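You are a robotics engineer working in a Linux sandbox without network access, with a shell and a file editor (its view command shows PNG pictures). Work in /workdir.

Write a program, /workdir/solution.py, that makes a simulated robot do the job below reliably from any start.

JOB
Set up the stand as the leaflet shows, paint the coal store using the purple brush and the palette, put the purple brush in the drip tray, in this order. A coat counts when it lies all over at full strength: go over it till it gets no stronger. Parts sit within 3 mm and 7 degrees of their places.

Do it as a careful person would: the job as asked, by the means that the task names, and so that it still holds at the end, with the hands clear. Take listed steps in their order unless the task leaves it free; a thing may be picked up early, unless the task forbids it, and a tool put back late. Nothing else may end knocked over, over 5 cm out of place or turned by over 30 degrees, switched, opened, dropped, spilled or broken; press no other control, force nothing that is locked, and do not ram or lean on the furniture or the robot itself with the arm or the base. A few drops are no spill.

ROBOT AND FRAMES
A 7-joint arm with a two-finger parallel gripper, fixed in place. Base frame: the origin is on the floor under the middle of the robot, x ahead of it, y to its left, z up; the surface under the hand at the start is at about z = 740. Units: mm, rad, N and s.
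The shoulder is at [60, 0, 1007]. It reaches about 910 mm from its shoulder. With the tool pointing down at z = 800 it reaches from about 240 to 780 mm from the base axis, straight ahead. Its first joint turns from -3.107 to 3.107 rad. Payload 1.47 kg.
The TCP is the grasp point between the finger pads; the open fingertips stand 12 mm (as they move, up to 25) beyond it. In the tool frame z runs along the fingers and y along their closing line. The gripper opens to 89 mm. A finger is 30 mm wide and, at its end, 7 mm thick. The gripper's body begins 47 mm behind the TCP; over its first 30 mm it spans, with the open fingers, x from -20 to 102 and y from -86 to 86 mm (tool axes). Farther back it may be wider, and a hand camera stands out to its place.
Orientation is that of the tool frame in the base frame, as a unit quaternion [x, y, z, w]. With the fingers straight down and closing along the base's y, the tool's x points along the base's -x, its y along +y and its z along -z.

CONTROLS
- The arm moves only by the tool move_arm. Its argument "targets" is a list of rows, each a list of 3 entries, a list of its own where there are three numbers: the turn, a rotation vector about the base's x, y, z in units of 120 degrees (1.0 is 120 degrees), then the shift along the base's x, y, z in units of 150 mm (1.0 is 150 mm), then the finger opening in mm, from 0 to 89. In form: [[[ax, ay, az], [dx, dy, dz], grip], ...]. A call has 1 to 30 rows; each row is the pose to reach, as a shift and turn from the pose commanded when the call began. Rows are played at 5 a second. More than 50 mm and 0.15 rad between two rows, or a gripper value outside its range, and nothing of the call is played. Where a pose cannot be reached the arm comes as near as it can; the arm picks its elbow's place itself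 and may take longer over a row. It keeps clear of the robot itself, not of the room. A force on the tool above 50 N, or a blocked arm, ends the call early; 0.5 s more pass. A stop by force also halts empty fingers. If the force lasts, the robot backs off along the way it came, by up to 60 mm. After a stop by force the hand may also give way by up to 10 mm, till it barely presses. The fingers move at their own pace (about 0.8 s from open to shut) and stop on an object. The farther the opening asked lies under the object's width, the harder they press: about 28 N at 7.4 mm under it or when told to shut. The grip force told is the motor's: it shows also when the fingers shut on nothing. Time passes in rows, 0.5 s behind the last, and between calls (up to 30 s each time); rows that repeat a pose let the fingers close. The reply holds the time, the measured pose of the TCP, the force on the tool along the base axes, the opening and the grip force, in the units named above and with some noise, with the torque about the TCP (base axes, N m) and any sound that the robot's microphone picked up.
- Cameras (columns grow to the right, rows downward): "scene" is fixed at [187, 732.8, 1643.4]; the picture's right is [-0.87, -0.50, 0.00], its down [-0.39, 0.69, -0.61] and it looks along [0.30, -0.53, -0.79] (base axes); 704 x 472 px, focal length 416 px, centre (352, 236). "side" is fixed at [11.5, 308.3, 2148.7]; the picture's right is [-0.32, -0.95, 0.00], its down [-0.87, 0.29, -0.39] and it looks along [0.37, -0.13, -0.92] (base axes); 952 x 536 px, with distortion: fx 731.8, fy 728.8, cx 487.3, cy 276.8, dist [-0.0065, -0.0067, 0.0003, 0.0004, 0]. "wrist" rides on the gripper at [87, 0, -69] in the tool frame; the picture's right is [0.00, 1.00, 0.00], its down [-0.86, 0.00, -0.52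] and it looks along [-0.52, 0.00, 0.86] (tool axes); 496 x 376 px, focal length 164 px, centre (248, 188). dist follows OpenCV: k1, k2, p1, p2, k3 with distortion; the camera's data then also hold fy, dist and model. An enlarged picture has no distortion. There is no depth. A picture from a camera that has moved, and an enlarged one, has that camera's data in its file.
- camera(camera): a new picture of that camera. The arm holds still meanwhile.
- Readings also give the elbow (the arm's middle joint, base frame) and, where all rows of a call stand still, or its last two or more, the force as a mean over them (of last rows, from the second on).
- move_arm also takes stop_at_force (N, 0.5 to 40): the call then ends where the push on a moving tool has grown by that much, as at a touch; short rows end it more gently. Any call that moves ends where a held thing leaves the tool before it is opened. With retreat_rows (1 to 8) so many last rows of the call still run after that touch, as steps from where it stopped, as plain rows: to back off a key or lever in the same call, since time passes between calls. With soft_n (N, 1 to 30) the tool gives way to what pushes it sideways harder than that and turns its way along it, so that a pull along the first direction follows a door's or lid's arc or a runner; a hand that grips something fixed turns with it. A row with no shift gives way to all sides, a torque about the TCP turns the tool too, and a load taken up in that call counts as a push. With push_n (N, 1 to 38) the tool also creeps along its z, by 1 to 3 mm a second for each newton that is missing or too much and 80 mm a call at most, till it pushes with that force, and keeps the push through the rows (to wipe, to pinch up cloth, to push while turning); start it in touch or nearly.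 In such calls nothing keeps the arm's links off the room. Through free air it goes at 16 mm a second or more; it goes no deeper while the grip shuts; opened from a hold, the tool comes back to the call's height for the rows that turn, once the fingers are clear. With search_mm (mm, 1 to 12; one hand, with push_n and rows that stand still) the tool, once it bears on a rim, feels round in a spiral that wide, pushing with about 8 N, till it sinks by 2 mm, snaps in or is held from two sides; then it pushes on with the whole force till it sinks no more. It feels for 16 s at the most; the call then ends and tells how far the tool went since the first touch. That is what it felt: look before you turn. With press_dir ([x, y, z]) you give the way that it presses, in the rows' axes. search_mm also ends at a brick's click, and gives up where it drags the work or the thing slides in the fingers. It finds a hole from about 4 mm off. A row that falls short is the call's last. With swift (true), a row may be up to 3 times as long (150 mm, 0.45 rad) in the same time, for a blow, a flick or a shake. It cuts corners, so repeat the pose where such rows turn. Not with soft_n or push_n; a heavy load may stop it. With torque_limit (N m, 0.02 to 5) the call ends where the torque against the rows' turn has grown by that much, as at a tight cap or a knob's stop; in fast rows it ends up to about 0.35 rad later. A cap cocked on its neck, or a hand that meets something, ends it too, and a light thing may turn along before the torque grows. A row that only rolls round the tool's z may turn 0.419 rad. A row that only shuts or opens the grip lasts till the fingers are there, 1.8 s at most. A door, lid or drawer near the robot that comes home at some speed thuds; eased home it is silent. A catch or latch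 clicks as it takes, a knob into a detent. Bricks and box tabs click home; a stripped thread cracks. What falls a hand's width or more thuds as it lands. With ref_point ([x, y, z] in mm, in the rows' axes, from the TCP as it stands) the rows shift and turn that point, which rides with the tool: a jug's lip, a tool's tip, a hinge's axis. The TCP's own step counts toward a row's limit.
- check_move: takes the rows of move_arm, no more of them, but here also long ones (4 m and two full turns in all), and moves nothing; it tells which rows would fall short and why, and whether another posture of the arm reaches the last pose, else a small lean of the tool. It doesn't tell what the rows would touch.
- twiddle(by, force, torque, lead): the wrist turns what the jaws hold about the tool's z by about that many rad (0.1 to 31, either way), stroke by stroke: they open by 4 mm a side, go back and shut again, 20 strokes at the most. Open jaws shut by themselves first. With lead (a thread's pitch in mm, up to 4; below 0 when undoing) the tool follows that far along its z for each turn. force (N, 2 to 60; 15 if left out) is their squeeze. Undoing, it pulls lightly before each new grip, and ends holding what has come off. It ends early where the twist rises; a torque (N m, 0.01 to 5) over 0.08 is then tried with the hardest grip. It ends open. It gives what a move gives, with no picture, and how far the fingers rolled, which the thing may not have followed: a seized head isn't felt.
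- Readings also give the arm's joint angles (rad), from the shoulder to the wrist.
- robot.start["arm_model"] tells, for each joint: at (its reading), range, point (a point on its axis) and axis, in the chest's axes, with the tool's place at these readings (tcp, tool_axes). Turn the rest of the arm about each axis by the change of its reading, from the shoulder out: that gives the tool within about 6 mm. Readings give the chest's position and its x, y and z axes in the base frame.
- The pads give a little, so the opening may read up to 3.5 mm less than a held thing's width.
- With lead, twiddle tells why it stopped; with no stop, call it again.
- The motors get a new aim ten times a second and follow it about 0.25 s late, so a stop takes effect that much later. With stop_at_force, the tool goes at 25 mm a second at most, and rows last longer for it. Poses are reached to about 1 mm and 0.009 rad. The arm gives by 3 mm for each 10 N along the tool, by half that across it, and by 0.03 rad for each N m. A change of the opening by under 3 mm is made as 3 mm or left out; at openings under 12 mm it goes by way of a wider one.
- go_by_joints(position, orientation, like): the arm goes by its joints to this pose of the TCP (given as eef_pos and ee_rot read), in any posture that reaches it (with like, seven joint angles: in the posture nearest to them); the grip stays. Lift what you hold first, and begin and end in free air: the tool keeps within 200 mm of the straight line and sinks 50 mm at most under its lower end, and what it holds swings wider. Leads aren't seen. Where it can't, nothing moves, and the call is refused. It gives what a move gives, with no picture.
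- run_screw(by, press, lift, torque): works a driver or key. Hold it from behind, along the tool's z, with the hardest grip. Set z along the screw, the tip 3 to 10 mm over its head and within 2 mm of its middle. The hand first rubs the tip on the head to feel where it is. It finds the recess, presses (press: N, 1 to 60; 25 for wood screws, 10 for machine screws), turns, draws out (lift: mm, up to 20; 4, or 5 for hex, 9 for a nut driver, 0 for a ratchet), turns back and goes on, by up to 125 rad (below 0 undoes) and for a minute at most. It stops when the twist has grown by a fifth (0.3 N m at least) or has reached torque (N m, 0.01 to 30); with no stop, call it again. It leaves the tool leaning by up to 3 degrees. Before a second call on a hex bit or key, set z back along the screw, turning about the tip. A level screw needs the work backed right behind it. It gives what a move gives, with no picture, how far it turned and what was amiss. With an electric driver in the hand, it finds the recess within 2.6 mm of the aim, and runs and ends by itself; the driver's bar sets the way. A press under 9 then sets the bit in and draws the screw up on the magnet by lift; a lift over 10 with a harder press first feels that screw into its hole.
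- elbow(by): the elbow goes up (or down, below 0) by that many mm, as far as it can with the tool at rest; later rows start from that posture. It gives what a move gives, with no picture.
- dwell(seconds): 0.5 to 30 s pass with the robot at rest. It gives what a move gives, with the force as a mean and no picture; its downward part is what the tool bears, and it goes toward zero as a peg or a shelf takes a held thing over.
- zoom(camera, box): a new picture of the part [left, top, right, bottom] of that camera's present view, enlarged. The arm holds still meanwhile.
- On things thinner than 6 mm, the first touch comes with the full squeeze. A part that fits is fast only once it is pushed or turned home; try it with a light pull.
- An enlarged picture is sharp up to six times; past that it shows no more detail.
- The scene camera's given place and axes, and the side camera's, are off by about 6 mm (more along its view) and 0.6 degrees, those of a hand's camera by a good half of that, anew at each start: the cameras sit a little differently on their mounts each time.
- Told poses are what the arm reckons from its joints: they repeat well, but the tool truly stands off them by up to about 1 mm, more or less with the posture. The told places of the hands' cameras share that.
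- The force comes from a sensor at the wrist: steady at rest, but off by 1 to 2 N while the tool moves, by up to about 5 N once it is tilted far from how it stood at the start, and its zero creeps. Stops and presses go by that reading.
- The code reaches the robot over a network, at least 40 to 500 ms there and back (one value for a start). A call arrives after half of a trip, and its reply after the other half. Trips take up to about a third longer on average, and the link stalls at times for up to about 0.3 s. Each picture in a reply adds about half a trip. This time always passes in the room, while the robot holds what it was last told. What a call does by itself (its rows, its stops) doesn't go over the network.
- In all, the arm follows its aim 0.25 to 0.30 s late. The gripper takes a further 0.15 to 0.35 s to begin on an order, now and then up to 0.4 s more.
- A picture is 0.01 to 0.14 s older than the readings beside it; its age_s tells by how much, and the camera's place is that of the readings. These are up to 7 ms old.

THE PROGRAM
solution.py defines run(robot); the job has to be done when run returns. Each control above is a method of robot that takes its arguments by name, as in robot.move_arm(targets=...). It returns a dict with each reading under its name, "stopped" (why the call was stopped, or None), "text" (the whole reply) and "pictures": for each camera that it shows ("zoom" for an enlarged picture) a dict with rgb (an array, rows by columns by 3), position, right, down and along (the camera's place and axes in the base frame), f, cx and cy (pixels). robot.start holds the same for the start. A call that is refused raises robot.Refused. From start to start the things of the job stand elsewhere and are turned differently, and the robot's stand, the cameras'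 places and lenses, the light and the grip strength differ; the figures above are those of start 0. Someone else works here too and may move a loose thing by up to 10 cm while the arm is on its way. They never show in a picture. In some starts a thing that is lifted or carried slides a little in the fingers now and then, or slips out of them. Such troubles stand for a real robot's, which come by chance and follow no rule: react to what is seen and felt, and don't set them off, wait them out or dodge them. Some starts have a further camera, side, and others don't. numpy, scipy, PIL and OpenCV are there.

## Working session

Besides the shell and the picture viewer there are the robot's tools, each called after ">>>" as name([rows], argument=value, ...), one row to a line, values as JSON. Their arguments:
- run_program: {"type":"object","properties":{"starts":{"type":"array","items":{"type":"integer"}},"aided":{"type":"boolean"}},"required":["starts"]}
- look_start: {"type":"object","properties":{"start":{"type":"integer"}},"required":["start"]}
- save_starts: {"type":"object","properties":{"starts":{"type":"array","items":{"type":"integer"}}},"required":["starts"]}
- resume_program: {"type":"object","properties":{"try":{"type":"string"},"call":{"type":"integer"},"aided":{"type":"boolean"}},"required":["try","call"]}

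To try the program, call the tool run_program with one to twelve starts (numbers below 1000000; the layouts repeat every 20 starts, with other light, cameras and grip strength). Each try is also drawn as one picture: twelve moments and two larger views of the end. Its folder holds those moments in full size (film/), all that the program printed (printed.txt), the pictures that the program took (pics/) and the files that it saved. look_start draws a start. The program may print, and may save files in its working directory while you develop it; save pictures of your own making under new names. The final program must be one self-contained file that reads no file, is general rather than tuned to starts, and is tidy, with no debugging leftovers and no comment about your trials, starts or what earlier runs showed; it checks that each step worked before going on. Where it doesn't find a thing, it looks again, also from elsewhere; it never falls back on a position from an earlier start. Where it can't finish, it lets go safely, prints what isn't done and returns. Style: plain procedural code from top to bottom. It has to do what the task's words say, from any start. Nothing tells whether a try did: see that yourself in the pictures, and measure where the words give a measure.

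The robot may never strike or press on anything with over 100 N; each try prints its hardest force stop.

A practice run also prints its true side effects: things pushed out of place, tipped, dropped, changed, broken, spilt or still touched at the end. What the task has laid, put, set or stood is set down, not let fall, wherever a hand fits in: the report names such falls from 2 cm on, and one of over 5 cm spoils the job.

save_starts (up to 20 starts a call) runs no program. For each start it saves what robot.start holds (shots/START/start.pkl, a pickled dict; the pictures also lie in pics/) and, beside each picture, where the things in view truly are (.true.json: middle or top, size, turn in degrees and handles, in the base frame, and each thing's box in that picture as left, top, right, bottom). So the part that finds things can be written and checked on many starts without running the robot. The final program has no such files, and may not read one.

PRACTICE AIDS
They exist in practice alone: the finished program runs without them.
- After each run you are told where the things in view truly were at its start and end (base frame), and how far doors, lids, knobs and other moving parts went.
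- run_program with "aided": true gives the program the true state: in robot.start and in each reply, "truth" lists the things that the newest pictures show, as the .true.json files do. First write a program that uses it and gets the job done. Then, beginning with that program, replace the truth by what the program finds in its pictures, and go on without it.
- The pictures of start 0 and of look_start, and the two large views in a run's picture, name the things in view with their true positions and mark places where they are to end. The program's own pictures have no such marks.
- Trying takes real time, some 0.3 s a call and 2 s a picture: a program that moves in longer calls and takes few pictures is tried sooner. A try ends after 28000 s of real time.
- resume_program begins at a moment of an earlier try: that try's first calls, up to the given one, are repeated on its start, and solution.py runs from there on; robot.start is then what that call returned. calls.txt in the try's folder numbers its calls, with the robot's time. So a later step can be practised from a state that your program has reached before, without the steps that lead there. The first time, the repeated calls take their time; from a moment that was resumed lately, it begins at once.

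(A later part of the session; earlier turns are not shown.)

```bash
cd /workdir && cat build.sh && wc -l dev/p*.py dev/hook.py && cat dev/p1_base.py
```

```text
cd /workdir; cat dev/p1_base.py dev/p2_stand.py dev/p3_parts.py dev/p4_room.py dev/p5_hands.py $(ls dev/p6_*.py 2>/dev/null) ${1:-dev/p7_run.py} dev/hook.py > solution.py; python3 -c "import ast;ast.parse(open('/workdir/solution.py').read())"
  411 dev/p1_base.py
  104 dev/p2_stand.py
  205 dev/p3_parts.py
   96 dev/p4_room.py
  197 dev/p5_hands.py
   68 dev/p7_run.py
   54 dev/hook.py
 1135 total
"""Set up the painting stand, paint the coal store's taped gable, lay the brush in the drip tray.

Poses are 4x4 matrices; lengths are in mm and angles in degrees (joint angles in rad).
The stand's frame has its origin on the table under the stand's middle, with x to the
right and y to the back as the leaflet draws it.
"""
from functools import lru_cache
from itertools import product
from types import SimpleNamespace

import cv2
import numpy as np
from scipy.optimize import least_squares
from scipy.spatial import ConvexHull
from scipy.spatial.transform import Rotation

S = SimpleNamespace()  # what is known about the robot and the room


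class Trouble(Exception):
    """A step did not work."""


# ---------------------------------------------------------------- geometry

inv = np.linalg.inv
norm = np.linalg.norm


def pose(x=0, y=0, z=0, rx=0, ry=0, rz=0):
    """A shift and a turn, the turn given as a rotation vector."""
    T = np.eye(4)
    T[:3, :3] = Rotation.from_rotvec([rx, ry, rz], degrees=True).as_matrix()
    T[:3, 3] = x, y, z
    return T


def apply(T, points):
    return np.asarray(points, float) @ np.swapaxes(T[..., :3, :3], -1, -2) + T[..., None, :3, 3] \
        if T.ndim > 2 else np.asarray(points, float) @ T[:3, :3].T + T[:3, 3]


def turn_of(T):
    return Rotation.from_matrix(T[..., :3, :3]).as_rotvec(degrees=True)


def bearing(v):
    return np.degrees(np.arctan2(v[1], v[0]))


def raised(T, dz):
    return pose(z=dz) @ T


def hand(heading, tilt=0):
    """Fingers down, the camera's side towards heading, then leaning that way by tilt."""
    return pose(rz=heading) @ pose(ry=-tilt) @ pose(rx=180)


def ring(r, z, x=0, y=0, n=48):
    a = np.arange(n) * 2 * np.pi / n
    return np.c_[x + r * np.cos(a), y + r * np.sin(a), np.full(n, z)]


def oblong(w, d, z, x=0, y=0):
    return np.array([[x + i * w / 2, y + j * d / 2, z] for i, j in ((-1, -1), (1, -1), (1, 1), (-1, 1))])


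def block(w, d, z0, z1, x=0, y=0):
    return np.vstack([oblong(w, d, z0, x, y), oblong(w, d, z1, x, y)])


def bevelled(w, d, z0, z1, below, above):
    return np.vstack([oblong(w - 2 * below, d - 2 * below, z0), block(w, d, z0 + below, z1 - above),
                      oblong(w - 2 * above, d - 2 * above, z1)])


def turned(*profile, n=48):
    return np.vstack([ring(r, z, n=n) for r, z in profile])


def make_shape(solids, marks=(), step=2.5):
    """Convex solids, with closed lines marked on their tops, as points along their edges.

    An edge row holds: point, direction, the two faces' normals, 0 smooth / 1 sharp / 2 mark.
    """
    planes, edges = [], []
    for corners in solids:
        hull = ConvexHull(corners)
        planes.append(np.unique(hull.equations.round(4), axis=0))
        for i, others in enumerate(hull.neighbors):
            for k, j in enumerate(others):
                n1, n2 = hull.equations[[i, j], :3]
                if i < j and n1 @ n2 < 0.9999:
                    edges.append((*corners[np.delete(hull.simplices[i], k)], n1, n2, n1 @ n2 < 0.78))
    for line in marks:
        edges += [(a, b, (0, 0, 1), (0, 0, 1), 2) for a, b in zip(line, np.roll(line, -1, 0))]
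    rows = []
    for a, b, n1, n2, kind in edges:
        n = max(1, round(norm(b - a) / step))
        rows += [np.r_[a + (b - a) * (i + 0.5) / n, (b - a) / norm(b - a), n1, n2, kind] for i in range(n)]
    return SimpleNamespace(solids=solids, corners=np.vstack(solids), planes=planes, edges=np.array(rows))


# ---------------------------------------------------------------- the things' shapes

TABLE_Z = 740
STAND_TOP = 22
STAND = make_shape(
    [block(304, 156, 0, STAND_TOP)],
    [ring(r, STAND_TOP, x, y, n) for r, x, y, n in (
        (17.4, -90, 50, 32), (17.4, -30, 50, 32), (17.4, 30, 50, 32), (17.4, 90, 50, 32),
        (13.4, -126, -10, 28), (13.4, -126, -56, 28), (22.4, -62, -32, 40), (17.3, 0, -44, 32),
        (4.7, 130, 8, 16), (4.7, 130, -48, 16))]
    + [oblong(21.2, 33.2, STAND_TOP, -134, 50), oblong(43.1, 53.1, STAND_TOP, 62, -32)], step=4)
POT = make_shape([turned((15.7, 0), (17, 1.3), (17, 45.5), (13, 54)), turned((13, 54), (13, 69), (12, 70))])
CUP = make_shape([turned((12.5, 0), (14.85, 26))])
BEAKER = make_shape([turned((20.7, 0), (22, 1.3), (22, 48))], [ring(19, 48)])
SPONGE = make_shape([bevelled(20, 32, 0, 30, 1.5, 1.5)])
HANDLE = make_shape([turned((15.5, 0), (17, 1.5), (17, 45), (16, 48)), bevelled(12, 12, 48, 57, 0, 1.5)], step=1.5)
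PALETTE = make_shape([bevelled(42, 52, 0, 16, 1.3, 0)], [ring(12.9, 18)])
CRADLE = make_shape([block(53.6, 68, 0, 14)], [oblong(47.2, 61.4, 14), oblong(13, 13, 10)])
STORE = make_shape([block(46, 58, 0, 7.3), block(44, 58, 7.3, 50), np.vstack([oblong(49, 60, 50), oblong(0.2, 60, 67.3)])])
TRAY = make_shape([block(180, 50, 10, 12)], step=4)
LEAFLET = make_shape([apply(pose(z=16, rx=59), block(416, 292, -3, 0, y=146))], step=8)
BRUSH = make_shape([turned((3.2, 0), (4.25, 1.3), (4.4, 30), (4.95, 70), (4.2, 111.5), n=32),
                    turned((3.8, 111.5), (3.3, 136), n=32), turned((3, 136), (0.5, 150), n=12)], step=4)


# ---------------------------------------------------------------- the arm

def read(reply):
    S.reply = reply
    S.tool = pose(*reply["eef_pos"], *Rotation.from_quat(reply["ee_rot"]).as_rotvec(degrees=True))
    S.joints = np.array(reply["joint angles"])
    S.width = reply["width"]
    return reply


def learn_arm(start):
    model = start["arm_model"]
    axes, origin = np.array(start["chest axes"]).T, np.array(start["chest position"])
    S.axes = np.array(model["axis"]) @ axes.T
    S.axes /= norm(S.axes, axis=1, keepdims=True)
    S.pivots = np.array(model["point"]) @ axes.T + origin
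    S.rest_joints, S.limits = np.array(model["at"]), np.array(model["range"])
    turn = Rotation.from_matrix(axes @ np.array(model["tool_axes"]).T).as_rotvec(degrees=True)
    S.rest_tool = pose(*axes @ model["tcp"] + origin, *turn)


def forward(q):
    """Tool poses, joint axes and joint places for rows of joint angles."""
    T = np.tile(np.eye(4), (len(q), 1, 1))
    axes, pivots = [], []
    for j in range(7):
        axes.append(T[:, :3, :3] @ S.axes[j])
        pivots.append(T[:, :3, :3] @ S.pivots[j] + T[:, :3, 3])
        T[:, :3, :3] = T[:, :3, :3] @ Rotation.from_rotvec(np.outer(q[:, j] - S.rest_joints[j], S.axes[j])).as_matrix()
        T[:, :3, 3] = pivots[-1] - T[:, :3, :3] @ S.pivots[j]
    return T @ S.rest_tool, np.stack(axes, 1), np.stack(pivots, 1)


def inverse(goals, near=None):
    """Elbow-up joint angles for tool poses, and whether each is reached with room to spare."""
    goals = np.reshape(goals, (-1, 4, 4))
    if near is None:
        q = np.tile([0, 0.2, 0, 2.1, 0, 0.85, 0], (len(goals), 1))
        q[:, 0] = bearing_from_shoulder(goals[:, :3, 3].T) * np.pi / 180
        D = inv(forward(q)[0]) @ goals
        q[:, 6] = np.arctan2(D[:, 1, 0] - D[:, 0, 1], D[:, 0, 0] + D[:, 1, 1])
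    else:
        q = np.broadcast_to(near, (len(goals), 7))
    low, high = S.limits[:, 0] + [.1, .1, .1, .55, .1, .1, .2], S.limits[:, 1] - [.1, .1, .1, .08, .1, .1, .2]
    for i in range(24):
        T, axes, pivots = forward(q)
        error = np.c_[(goals - T)[:, :3, 3] / 300, np.radians(turn_of(goals @ inv(T)))]
        J = np.concatenate([np.cross(axes, T[:, None, :3, 3] - pivots) / 300, axes], 2)
        wish = -q * [0, 0, 0.4, 0, 0.03, 0, 0] * (i < 18)
        rest = error - np.einsum("nj,njk->nk", wish, J)
        step = wish + (J @ np.linalg.solve(J.swapaxes(1, 2) @ J + 1e-3 * np.eye(6), rest[..., None]))[..., 0]
        q = np.clip(q + step / np.maximum(1, abs(step).max(1, keepdims=True) / 0.4), low, high)
    return q, norm(error, axis=1) < 0.003


def bearing_from_shoulder(p):
    return bearing([p[0] - S.pivots[0, 0], p[1] - S.pivots[0, 1]])


def play(rows, **options):
    """Play rows of (turn, shift) with the present finger opening."""
    targets = [[(np.asarray(turn) / 120).tolist(), (np.asarray(shift) / 150).tolist(), float(S.grip)]
               for turn, shift in rows]
    stopped = read(S.robot.move_arm(targets=targets, **options))["stopped"]
    if S.held is not None and "left the tool" in (stopped or ""):
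        name, S.held = S.held.name, None
        raise Trouble(f"the {name} slipped out of the fingers")
    return stopped


def move(goal, step=30, **options):
    """Go straight to a pose; return why the move was stopped, if it was."""
    shift, turn = (goal - S.tool)[:3, 3], turn_of(goal @ inv(S.tool))
    if norm(turn) < 0.5:
        turn = 0 * turn
    n = int(np.clip(np.ceil(max(norm(shift) / step, norm(turn) / 6)), 1, 29))
    return play([(turn * min(i, n) / n, shift * min(i, n) / n) for i in range(1, n + 2)], **options)


def fingers(opening):
    S.grip = np.clip(opening, 0, 89)
    play([(np.zeros(3), np.zeros(3))] * 3)


def swing(goal, q):
    """Go to a pose by the joints."""
    try:
        stopped = read(S.robot.go_by_joints(position=goal[:3, 3].tolist(), like=q.tolist(),
                                            orientation=Rotation.from_matrix(goal[:3, :3]).as_quat().tolist()))["stopped"]
    except S.robot.Refused as refusal:
        raise Trouble(f"the arm cannot go there ({refusal})")
    read(S.robot.dwell(seconds=0.5))
    if stopped:
        raise Trouble(stopped)


def tip_reach(opening):
    """How far the fingertips stand beyond the TCP: the fingers swing on 55 mm links."""
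    return np.sqrt(55 ** 2 - (opening / 2 - 9) ** 2) - 30


def gripper_solids(opening):
    """The fingers and the gripper's body in the tool's frame."""
    profile = (0, 0), (7, 0), (12.5, -18), (18, -42), (32, -64), (0, -64)
    return [np.array([[x, side * (opening / 2 + y), tip_reach(opening) + z] for y, z in profile for x in (-15.5, 15.5)])
            for side in (-1, 1)] + [block(42, max(100, opening + 84), -150, -46)]


# ---------------------------------------------------------------- pictures

NOMINAL_CAMERA = pose(86.6, 0, -69.3) @ pose(ry=-31.08) @ pose(rz=90)


def picture(raw, mount=None):
    """A picture with its camera's pose; mount is given for the camera on the hand."""
    frame = np.eye(4)
    frame[:3] = np.c_[raw["right"], raw["down"], raw["along"], raw["position"]]
    pic = SimpleNamespace(rgb=raw["rgb"], f=raw["f"], centre=np.array([raw["cx"], raw["cy"]]) - 0.5,
                          frame=frame, blockers=[])
    if mount is not None:
        pic.tool = frame @ inv(NOMINAL_CAMERA)
        pic.tool[:3, 3] = S.tool[:3, 3]
        pic.frame = pic.tool @ mount
        pic.blockers = [ConvexHull(apply(pic.tool, solid)).equations for solid in gripper_solids(S.width)]
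    return pic


def zoom(u, v, times):
    w, h = 248 / times, 188 / times
    u, v = float(np.clip(u, w, 496 - w)), float(np.clip(v, h, 376 - h))
    return picture(S.robot.zoom(camera="wrist", box=[u - w, v - h, u + w, v + h])["pictures"]["zoom"], S.mount)


def photo(points, margin=10):
    """The largest picture from the hand that shows these points with a margin around them."""
    local = apply(inv(S.tool @ S.mount), np.reshape(points, (-1, 3)))
    local = np.vstack([local + [margin, margin, 0], local - [margin, margin, 0]])
    uv = np.clip(164 * local[:, :2] / np.maximum(local[:, 2:], 10) + [248, 188], 0, [496, 376])
    times = np.clip(min([496, 376] / (np.ptp(uv, axis=0) + 1)), 1, 6)
    return zoom(*(uv.min(0) + uv.max(0)) / 2, times)


def project(pic, points):
    local = (points - pic.frame[:3, 3]) @ pic.frame[:3, :3]
    return pic.f * local[..., :2] / np.maximum(local[..., 2:], 1e-3) + pic.centre


def sample(image, uv):
    uv = np.clip(uv, -9, 9999).astype(np.float32)
    return cv2.remap(image, uv[..., 0], uv[..., 1], cv2.INTER_LINEAR)


def in_view(pic, uv, border=3):
    return ((uv > border) & (uv < np.array(pic.rgb.shape[1::-1]) - 1 - border)).all(-1)


def hidden(points, eye, solids, grow):
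    """Which points have one of the convex solids, grown by so much, between them and the eye."""
    result = np.zeros(len(points), bool)
    for planes in solids:
        a = points @ planes[:, :3].T + planes[:, 3] - grow
        b = eye @ planes[:, :3].T + planes[:, 3] - grow
        t = a / (a - b + 1e-9)
        enter, leave = np.where(a > 0, np.where(b > 0, 9, t), 0), np.where((a <= 0) & (b > 0), t, 1)
        result |= enter.max(1) < leave.min(1)
    return result


def placed_planes(shape, T):
    return [planes @ inv(T) for planes in shape.planes]


def seen_edges(shape, T, pic, blockers=()):
    """The edge points that a picture should show, their pixels and the edges' normals there."""
    eye = apply(inv(T), pic.frame[:3, 3])
    E = shape.edges
    faces = [((eye - E[:, :3]) * E[:, k:k + 3]).sum(1) > 0 for k in (6, 9)]
    E = E[np.where(E[:, 12] > 0, faces[0] | faces[1], faces[0] != faces[1])]
    E = E[(E[:, 12] == 2) | ~hidden(E[:, :3], eye, shape.planes, -0.15)]
    points = apply(T, E[:, :3])
    uv = project(pic, points)
    along = project(pic, apply(T, E[:, :3] + E[:, 3:6])) - uv
    keep = in_view(pic, uv) & ~hidden(points, pic.frame[:3, 3], [*pic.blockers, *blockers], 1.0)
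    along = along[keep] / (norm(along[keep], axis=1, keepdims=True) + 1e-9)
    return points[keep], uv[keep], along[:, ::-1] * [-1, 1]


def edge_field(rgb, blur):
    """Edge direction (as the doubled angle), of length near 1 on a clear edge and 0 elsewhere."""
    image = cv2.GaussianBlur(rgb.astype(np.float32), (0, 0), 0.8)
    gx, gy = cv2.Scharr(image, -1, 1, 0) / 32, cv2.Scharr(image, -1, 0, 1) / 32
    xx, yy, xy = (gx * gx).sum(2), (gy * gy).sum(2), (gx * gy).sum(2)
    field = np.dstack([xx - yy, 2 * xy]) / (xx + yy + 12)[..., None]
    return cv2.GaussianBlur(field, (0, 0), blur) if blur else field


def doubled(normals):
    return np.c_[normals[:, 0] ** 2 - normals[:, 1] ** 2, 2 * normals[:, 0] * normals[:, 1]]


def edge_offsets(pic, uv, normals, reach):
    """How far along each normal the strongest edge lies, in pixels, and a weight for it."""
    steps = np.arange(-reach - 1, reach + 1.1, 0.5)
    line = uv[:, None] + steps[:, None] * normals[:, None]
    light = cv2.GaussianBlur((pic.rgb.astype(np.float32) / 255) ** 2.2, (0, 0), 0.7)
    profile = sum(sample(light, line + k * normals[:, None, ::-1] * [1, -1]) for k in (-1.5, 0, 1.5)) / 3
    slope = norm(profile[:, 2:] - profile[:, :-2], axis=2) * 116 / (profile.mean((1, 2))[:, None] + 0.003) ** 0.55
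    k, i = slope[:, 1:-1].argmax(1) + 1, np.arange(len(uv))
    a, b, c = slope[i, k - 1], slope[i, k], slope[i, k + 1]
    offsets = steps[k + 1] + np.clip(0.25 * (a - c) / np.minimum(a - 2 * b + c, -1e-6), -0.25, 0.25)
    return offsets, np.clip((b - 1.5) / 4, 0, 1) * (b >= a) * (b >= c) * in_view(pic, uv, reach + 2)


def fit(shape, T, pics, spread, about=None, blockers=(), search=True):
    """Lay a shape's edges on the pictures' edges.

    The pose may change by about spread (three shifts, three turns) in the frame about.
    Returns the pose and the share of the edges that are really there.
    """
    about = T if about is None else about
    basis = np.diag(spread)[np.flatnonzero(spread)].astype(float)
    local = inv(about) @ T

    def posed(x):
        return about @ pose(*x @ basis) @ local

    def views(x):
        for pic in pics:
            points, uv, normals = seen_edges(shape, posed(x), pic, blockers)
            if len(points) > 5:
                nudges = [posed(x + 0.01 * e) @ inv(posed(x)) for e in np.eye(len(x))]
                yield pic, uv, normals, np.stack([(project(pic, apply(N, points)) - uv) / 0.01 for N in nudges])

    x = np.zeros(len(basis))
    if search:
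        rng = np.random.default_rng(0)
        tries = rng.uniform(-1, 1, (3000, len(x)))
        data = [(edge_field(pic.rgb, 1.5), uv[::k], doubled(normals[::k]), J[:, ::k])
                for pic, uv, normals, J in views(x) for k in [len(uv) // 130 + 1]]
        for jitter in (0.1, 0.04, 0.015, 0):
            score = sum(np.einsum("tnk,nk->t", sample(field, uv + np.tensordot(tries, J, 1)), directions)
                        for field, uv, directions, J in data) / max(1, sum(len(d[1]) for d in data))
            best = tries[np.argsort(0.015 * (tries ** 2).sum(1) - score)[:25]]
            tries = np.vstack([best, np.repeat(best, 30, 0) + rng.normal(0, jitter, (750, len(x)))])
        x = best[0]
    for reach in (4, 3, 2, 2):
        data = [(*edge_offsets(pic, uv, normals, reach), np.einsum("dnk,nk->nd", J, normals))
                for pic, uv, normals, J in views(x)]
        if not data:
            return T, 0.0
        offsets, weights, J = map(np.concatenate, zip(*data))
        dx = np.zeros(len(x))
        for _ in range(5):
            w = weights / (1 + ((offsets - J @ dx) / (0.3 * reach)) ** 2)
            dx = np.linalg.solve(J.T * w @ J + 6 * np.eye(len(x)), J.T * w @ offsets - 6 * x)
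        x = x + dx
    return posed(x), float(np.mean(weights * (abs(offsets - J @ dx) < 1.2)))


def plan_view(pic, frame, xs, ys, z):
    """A picture as seen from straight above at height z of a frame, and where it is valid."""
    if not hasattr(pic, "clear"):
        pic.clear = np.zeros(pic.rgb.shape[:2], np.uint8)
        pic.clear[3:-3, 3:-3] = 1
        if pic.blockers:
            v, u = np.mgrid[:pic.rgb.shape[0]:4, :pic.rgb.shape[1]:4]
            rays = np.c_[(np.c_[u.ravel(), v.ravel()] - pic.centre) / pic.f, np.ones(u.size)]
            free = ~hidden(apply(pic.frame, 400 * rays), pic.frame[:3, 3], pic.blockers, 3)
            pic.clear &= cv2.resize(free.reshape(u.shape).astype(np.uint8), pic.clear.shape[::-1])
    grid = (inv(pic.frame) @ frame @ pose(xs[0], ys[0], z))[:3, [0, 1, 3]] * [xs[1] - xs[0], ys[1] - ys[0], 1]
    lens = np.array([[pic.f, 0, pic.centre[0]], [0, pic.f, pic.centre[1]], [0, 0, 1]])
    image, clear = (cv2.warpPerspective(a, lens @ grid, (len(xs), len(ys)), flags=cv2.INTER_LINEAR | cv2.WARP_INVERSE_MAP)
                    for a in (pic.rgb, pic.clear))
    ahead = np.add.outer(grid[2, 1] * np.arange(len(ys)), grid[2, 0] * np.arange(len(xs))) > -grid[2, 2]
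    return image, (cv2.erode(clear, np.ones((5, 5))) > 0) & ahead


def log_colour(rgb):
    """Brightness, redness and blueness, as logarithms."""
    r, g, b = np.moveaxis(np.log(np.asarray(rgb, np.float32) + 4), -1, 0)
    return np.stack([(r + g + b) / 3, r - g, b - g], -1)
```

```bash
cd /workdir && cat dev/p2_stand.py dev/p3_parts.py
```

```text
# ---------------------------------------------------------------- finding the stand

def overhead(target, height, sideways=0, tilts=(10, 20, 30, 40, 0)):
    """A reachable pose and posture with the hand's camera over a point, or as near as it gets."""
    heading = bearing_from_shoulder(target)
    out = pose(rz=heading)[:3, 0]
    goals = []
    for back, tilt in product((0, -40, 40, -80, 80, 130, 180, 240, 300), tilts):
        T = pose(rz=heading) @ pose(ry=-tilt) @ hand(sideways)
        T[:3, 3] = target + [0, 0, height] - back * out - (T @ NOMINAL_CAMERA)[:3, 3]
        goals.append(T)
    q, ok = inverse(goals)
    if not ok.any():
        raise Trouble("no pose to look from")
    return goals[ok.argmax()], q[ok.argmax()]


def stand_guesses(pics):
    """Places where something of the stand's colour and size lies, the likeliest first."""
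    xs = np.arange(-1000, 1000, 5.0)
    guesses = []
    for pic in pics:
        image, valid = plan_view(pic, pose(z=TABLE_Z), xs, xs, STAND_TOP)
        colour = log_colour(image)
        colour -= np.median(colour[valid], axis=0)
        wood = (valid & (colour[..., 2] < -0.16) & (colour[..., 1] > -0.03) & (colour[..., 0] > -0.3)).astype(np.float32)
        for yaw in range(0, 180, 5):
            kernel = np.zeros((81, 81), np.float32)
            for w, d, value in ((350, 200, -1.0), (304, 156, 1.0)):
                cv2.fillConvexPoly(kernel, np.int32(apply(pose(rz=yaw), oblong(w, d, 0))[:, :2] / 5 + 40.5), value)
            _, score, _, (i, j) = cv2.minMaxLoc(cv2.filter2D(wood, -1, kernel) / (kernel > 0).sum())
            guesses.append((score, xs[i], xs[j], yaw))
    distinct = []
    for score, x, y, yaw in sorted(guesses, reverse=True):
        if score > 0.25 and all(norm(T[:2, 3] - [x, y]) > 80 for T in distinct):
            distinct.append(pose(x, y, TABLE_Z, rz=yaw))
    return distinct[:3]


def find_stand():
    pics = [picture(raw, S.mount if name == "wrist" else None) for name, raw in S.robot.start["pictures"].items()]
    for heading in (None, 0, 50, -50, 100, -100):
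        if heading is not None:
            swing(*overhead(apply(pose(rz=heading), [550, 0, TABLE_Z]), 460))
            pics = [zoom(248, 188, 1)]
        for guess in stand_guesses(pics):
            swing(*overhead(guess[:3, 3], 420))
            pic = photo(apply(guess, STAND.solids[0]), 70)
            guess = min(stand_guesses([pic]) or [guess], key=lambda T: norm((T - guess)[:3, 3]))
            fits = [fit(STAND, guess @ pose(rz=yaw), [pic], (18, 18, 4, 0, 0, 7)) for yaw in (0, 180)]
            S.stand, share = max(fits, key=lambda found: found[1])
            note("stand", [round(f[1], 2) for f in fits], S.stand[:3, 3], bearing(S.stand[:, 0]))
            if share > 0.6:
                return
    raise Trouble("the stand was not found")


def calibrate():
    """Find how the camera really sits on the hand, from views of the stand all round."""
    pics, poses = [], []
    for sideways, tilt, x in ((-140, 10, 0), (-70, -20, 60), (0, 25, 0), (70, -20, -60), (140, 10, 0)):
        goal, q = overhead(apply(S.stand, [x, -70, 0]), 330, sideways, (tilt, tilt + 10, tilt + 20, tilt + 30))
        swing(goal, q)
        pic = photo(apply(S.stand, STAND.solids[0]), 15)
        T, share = fit(STAND, S.stand, [pic], (12, 12, 6, 0, 0, 2))
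        note("calibration view", share, T[:3, 3])
        if share > 0.5:
            pics.append(pic)
            poses.append(T)
    if len(pics) < 3:
        raise Trouble("the stand cannot be seen well enough")
    for reach in (3, 2):
        marks = []
        for pic, T in zip(pics, poses):
            points, uv, normals = seen_edges(STAND, T, pic)
            offsets, weights = edge_offsets(pic, uv, normals, reach)
            marks.append((apply(inv(T), points), uv + offsets[:, None] * normals, normals * weights[:, None]))

        def misfit(x):
            stand = S.stand @ pose(*x[6:9], rz=x[9])
            rows = [[(stand[2, 3] - TABLE_Z) * 2]]
            for pic, (points, uv, normals) in zip(pics, marks):
                pic.frame = pic.tool @ S.mount @ pose(*x[:6])
                rows.append(((project(pic, apply(stand, points)) - uv) * normals).sum(1))
            return np.concatenate(rows)

        x = least_squares(misfit, np.zeros(10), loss="soft_l1", f_scale=0.4).x
        note("calibration", x, np.median(abs(misfit(x))))
        misfit(x)
        S.mount, S.stand = S.mount @ pose(*x[:6]), S.stand @ pose(*x[6:9], rz=x[9])
        poses = [S.stand] * len(pics)
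    note("mount", S.mount[:3, 3], turn_of(inv(NOMINAL_CAMERA) @ S.mount), "stand", S.stand[:3, 3], bearing(S.stand[:, 0]))
    return pics


def survey(spots):
    """Pictures of the table from high over several spots of the stand's frame."""
    pics = []
    for x, y in spots:
        swing(*overhead(apply(S.stand, [x, y, 0]), 420))
        pics += [zoom(u, v, 2.1) for u in (140, 356) for v in (60, 200)]
    return pics


# ---------------------------------------------------------------- finding the parts

UPRIGHT = np.eye(4)
XS, YS = np.arange(-460, 480, 1.5), np.arange(-290, 300, 1.5)  # the part of the table that is searched


def part(name, shape, rests, probe, colour, place=None, period=0, grips=(), grip_z=0, sinks=0,
         tilts=(0, 15, -15, 30, -30, 45, -45, 58)):
    """A loose thing.

    rests: how it may lie, each with the height of its outline; probe, colour: points on it and their
    colour against the stand's wood; place: where its foot belongs in the stand's frame; period: the
    turn after which it looks the same (0 if round); grips: (heading, width) pairs; sinks: how deep
    its socket is; tilts: how the hand may lean against it.
    """
    return SimpleNamespace(**locals(), T=None, done=False)


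def all_round(width):
    return [(heading, width) for heading in range(0, 360, 15)]


def four_ways(w, d):
    return [(0, d), (180, d), (90, w), (270, w)]


def on_side(height, middle, turn=0):
    return pose(z=height, ry=90) @ pose(z=-middle, rz=turn)


def brush(name, colour, place, grip_z, tilts):
    return part(name, BRUSH, [], None, colour, place, 0, [(0, 9.5), (180, 9.5)], grip_z, 17, tilts)


def part_list():
    """The parts in the leaflet's order."""
    pots = [part(f"{name} pot", POT, [(UPRIGHT, 69)], ring(7, 70), colour, (x, 50, 8), 0, all_round(34), 42, 14)
            for name, x, colour in (("brown", -90, (-0.91, 0.34, 0.09)), ("red", -30, (-0.52, 0.66, -0.02)),
                                    ("cream", 30, (0.27, -0.14, 0.15)), ("grey", 90, (-0.16, -0.18, 0.37)))]
    cups = [part("thimble cup", CUP, [(UPRIGHT, 26)], ring(13, 24), (-0.75, -0.69, 0.31), (-126, y, 14), 0, all_round(29), 20, 8)
            for y in (-10, -56)]
    return pots + [
        part("sponge", SPONGE, [(UPRIGHT, 29)], ring(6, 30), (-0.26, -0.48, -0.62), (-134, 50, 14), 180, four_ways(20, 32), 20, 8),
        *cups,
        part("palette", PALETTE, [(UPRIGHT, 16)], ring(9, 18), (-0.55, 0.66, -0.29), (62, -32, 16), 180, four_ways(42, 52), 10, 6),
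        part("beaker", BEAKER, [(UPRIGHT, 48)], ring(20.5, 48), (0.2, -0.19, 0.34), (-62, -32, 12), 0, all_round(44), 38, 10),
        part("handle", HANDLE, [(UPRIGHT, 46)], ring(12, 48), (-0.13, 0.05, 0.01), (0, -44, 5), 90, all_round(34), 40, 17),
        part("cradle", CRADLE, [(UPRIGHT, 14)], ring(17, 10), (-0.78, -0.07, 0.32), (0, -44, 53), 180, four_ways(54, 68), 7, 9),
        part("coal store", STORE, [(UPRIGHT, 52)], ring(12, 58), (-0.75, -0.16, 0.43), (0, -44, 63), 180, four_ways(49, 60), 45, 4),
        *[brush("red brush", (-0.55, 1.15, 0.15), (130, y, 5), 64, (35, 42, 50, -70, -80)) for y in (8, -48)]]


def colour_at(pics, points):
    """The colour of some points in the pictures that show them, leaving out glare."""
    seen = []
    for pic in pics:
        uv = project(pic, points)
        keep = in_view(pic, uv) & ~hidden(points, pic.frame[:3, 3], pic.blockers, 1)
        seen.append(log_colour(sample(pic.rgb, uv[None])[0, keep]))
    seen = np.vstack(seen)
    return np.median(seen[seen[:, 0] <= np.quantile(seen[:, 0], 0.6)], axis=0) if len(seen) else np.full(3, 9.0)


def colour_gap(colour, item):
    weights = np.array([0.4, 1, 1])
    return norm((colour - S.wood - item.colour) * weights, axis=-1) / (0.6 + norm(item.colour * weights))


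def layer(pics, xs, ys, z):
    """The edges and the colours that the pictures agree on at one height."""
    field, colour, count = (np.zeros((len(ys), len(xs), k), np.float32) for k in (2, 3, 1))
    for pic in pics:
        image, valid = plan_view(pic, S.stand, xs, ys, z)
        x, y, w, h = cv2.boundingRect(valid.astype(np.uint8))
        if w:
            box = np.s_[y:y + h, x:x + w]
            field[box] += edge_field(image[box], 0.7) * valid[box][..., None]
            colour[box] += image[box] * valid[box][..., None]
            count[box] += valid[box][..., None]
    return field / (count + 0.5), log_colour(colour / np.maximum(count, 1))


def candidates(item, rest, level, pics, xs, ys, count=3):
    """The poses where a part's outline and colour fit the pictures best."""
    field, colour = layer(pics, xs, ys, level)
    step = xs[1] - xs[0]
    points, along = apply(rest, item.shape.edges[:, :3]), item.shape.edges[:, 3:6] @ rest[:3, :3].T
    keep = (abs(points[:, 2] - level) < 2.5) & (abs(along[:, 2]) < np.where(item.shape.edges[:, 12] > 0, 0.6, 0.03))
    points, along = points[keep], along[keep]
    half = int(norm(points[:, :2], axis=1).max() / step) + 2

    def spread_over(image, points, weights):
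        kernel = np.zeros((2 * half + 1,) * 2, np.float32)
        np.add.at(kernel, tuple(np.rint(points[:, 1::-1] / step + half).astype(int).T), weights / len(points))
        return cv2.filter2D(np.ascontiguousarray(image), -1, kernel, borderType=cv2.BORDER_CONSTANT)

    lying = rest[2, 2] < 0.5
    yaws = range(-20, 21) if item.shape is LEAFLET else range(0, 360, 3) if lying else range(0, 180, 3) if item.period > 90 else [0]
    scores = [sum(spread_over(field[..., k], apply(pose(rz=yaw), points), doubled(apply(pose(rz=yaw + 90), along))[:, k])
                  for k in (0, 1)) for yaw in yaws]
    mean = np.dstack([spread_over(colour[..., k], ring(2, 0) if lying else item.probe, 1) for k in range(3)])
    score = np.max(scores, axis=0) - np.maximum(colour_gap(mean, item) - 0.08, 0)
    found = []
    for _ in range(count):
        _, best, _, (i, j) = cv2.minMaxLoc(score)
        yaw = yaws[np.argmax([s[j, i] for s in scores])]
        if best > 0.1:
            found += [S.stand @ pose(xs[i], ys[j], rz=yaw + flip) @ rest for flip in (0, 180)[:1 + lying]]
        cv2.circle(score, (i, j), int(20 / step), -1, -1)
    return found


def best_views(pics, shape, T, count=4):
    """The pictures that show the most of a shape, and show it largest."""
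    worth = [len(seen_edges(shape, T, pic)[0]) * (pic.f / norm((pic.frame - T)[:3, 3])) ** 0.5
             if in_view(pic, project(pic, T[:3, 3]), -200) else 0 for pic in pics]
    return [pics[i] for i in np.argsort(worth)[::-1][:count] if worth[i] > 0]


def others(item):
    return [other for other in S.things if other is not item and other.T is not None]


def middle(item, T):
    return apply(T, [0, 0, item.shape.corners[:, 2].max() / 2])


def blockers_of(item, near):
    """The solids that may hide something near a point."""
    return [planes for other in others(item) if norm(middle(other, other.T)[:2] - near[:2]) < 150
            for planes in placed_planes(other.shape, other.T)] + placed_planes(STAND, raised(S.stand, -1))


def refit(item, T, pics, reach=4):
    """Fit a part that rests near T."""
    if T[2, 2] < 0.5:
        about, spread = pose(*middle(item, T), rz=bearing(T[:, 2])), (3 * reach, reach, 0.7, 0, 0.5, 0.7 * reach)
    else:
        about, spread = T, (reach, reach, 0.7, 0, 0, 0 if not item.period else 45 if item.period == 90 else 1.5 * reach)
    return fit(item.shape, T, best_views(pics, item.shape, T), spread, about, blockers_of(item, T[:3, 3]))


def likeness(item, T, pics):
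    """A part fitted near T, and how well edges and colour agree that it is there."""
    T, share = refit(item, T, pics)
    return T, share - 1.5 * max(0, colour_gap(colour_at(pics, apply(T, item.probe)), item) - 0.12)


def is_free(item, T):
    """Whether no other part is known to be at this place."""
    return all(norm(middle(item, T) - middle(other, other.T)) > 8 + 12 * (item.shape is not BRUSH)
               for other in others(item) if other.shape is not TRAY)


def locate_brush(item, pics):
    """A brush is a bar of its handle's colour, with the bright ferrule and the tan bristles beyond one end."""
    item.T = None
    colour = layer(pics, XS, YS, 14)[1]

    def along(T, z0, z1):
        points = apply(T, np.linspace([0, 0, z0], [0, 0, z1]))
        return sample(colour, (points[None, :, :2] - [XS[0], YS[0]]) / (XS[1] - XS[0]))[0].mean(0)

    count, labels = cv2.connectedComponents((colour_gap(colour, item) < 0.25).astype(np.uint8))
    for label in range(1, count):
        j, i = np.nonzero(labels == label)
        (x, y), size, angle = cv2.minAreaRect(np.c_[XS[i], YS[j]].astype(np.float32))
        if 90 < max(size) < 125 and min(size) < 16:
            ways = [pose(x, y, rz=angle + 90 * (size[1] > size[0]) + flip) @ on_side(16, 55.7) for flip in (0, 180)]
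            T = S.stand @ max(ways, key=lambda T: along(T, 116, 132) @ [1, 0, 1] - along(T, 138, 145)[2])
            if is_free(item, T):
                item.T = T


def locate(item, pics):
    """Look for a part in the pictures."""
    if item.shape is BRUSH:
        return locate_brush(item, pics)
    item.T, best = None, 0.42
    for rest, level in item.rests:
        for guess in candidates(item, rest, level, pics, XS, YS):
            if is_free(item, guess):
                T, score = likeness(item, guess, pics)
                note("  candidate", item.name, score, (inv(S.stand) @ T)[:3, 3], turn_of(inv(S.stand) @ T), colour_at(pics, apply(T, item.probe)) - S.wood)
                if score > best:
                    item.T, best = T, score


def find_leaflet(pics):
    board = part("leaflet", LEAFLET, [], ring(10, 16, y=20), (0.35, -0.17, 0.3))
    guesses = candidates(board, UPRIGHT, 15, pics, np.arange(-400, 400, 1.5), np.arange(90, 300, 1.5))
    fits = [fit(LEAFLET, T, best_views(pics, LEAFLET, T, 6), (25, 3, 0, 0, 0, 1)) for T in guesses]
    if not fits:
        raise Trouble("the leaflet was not found")
    S.leaflet = max(fits, key=lambda found: found[1])[0]


def list_things():
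    S.parts = part_list()
    S.handle, S.cradle, S.store = S.parts[-5:-2]
    S.palette = next(item for item in S.parts if item.shape is PALETTE)
    S.brush = brush("purple brush", (-0.28, 0.4, 1.1), None, 58, (-115,))
    S.tray = part("drip tray", TRAY, [(UPRIGHT, 12)], ring(12, 4), (0.37, -0.19, 0.33), period=180)
    S.things = [*S.parts, S.brush, S.tray]
```

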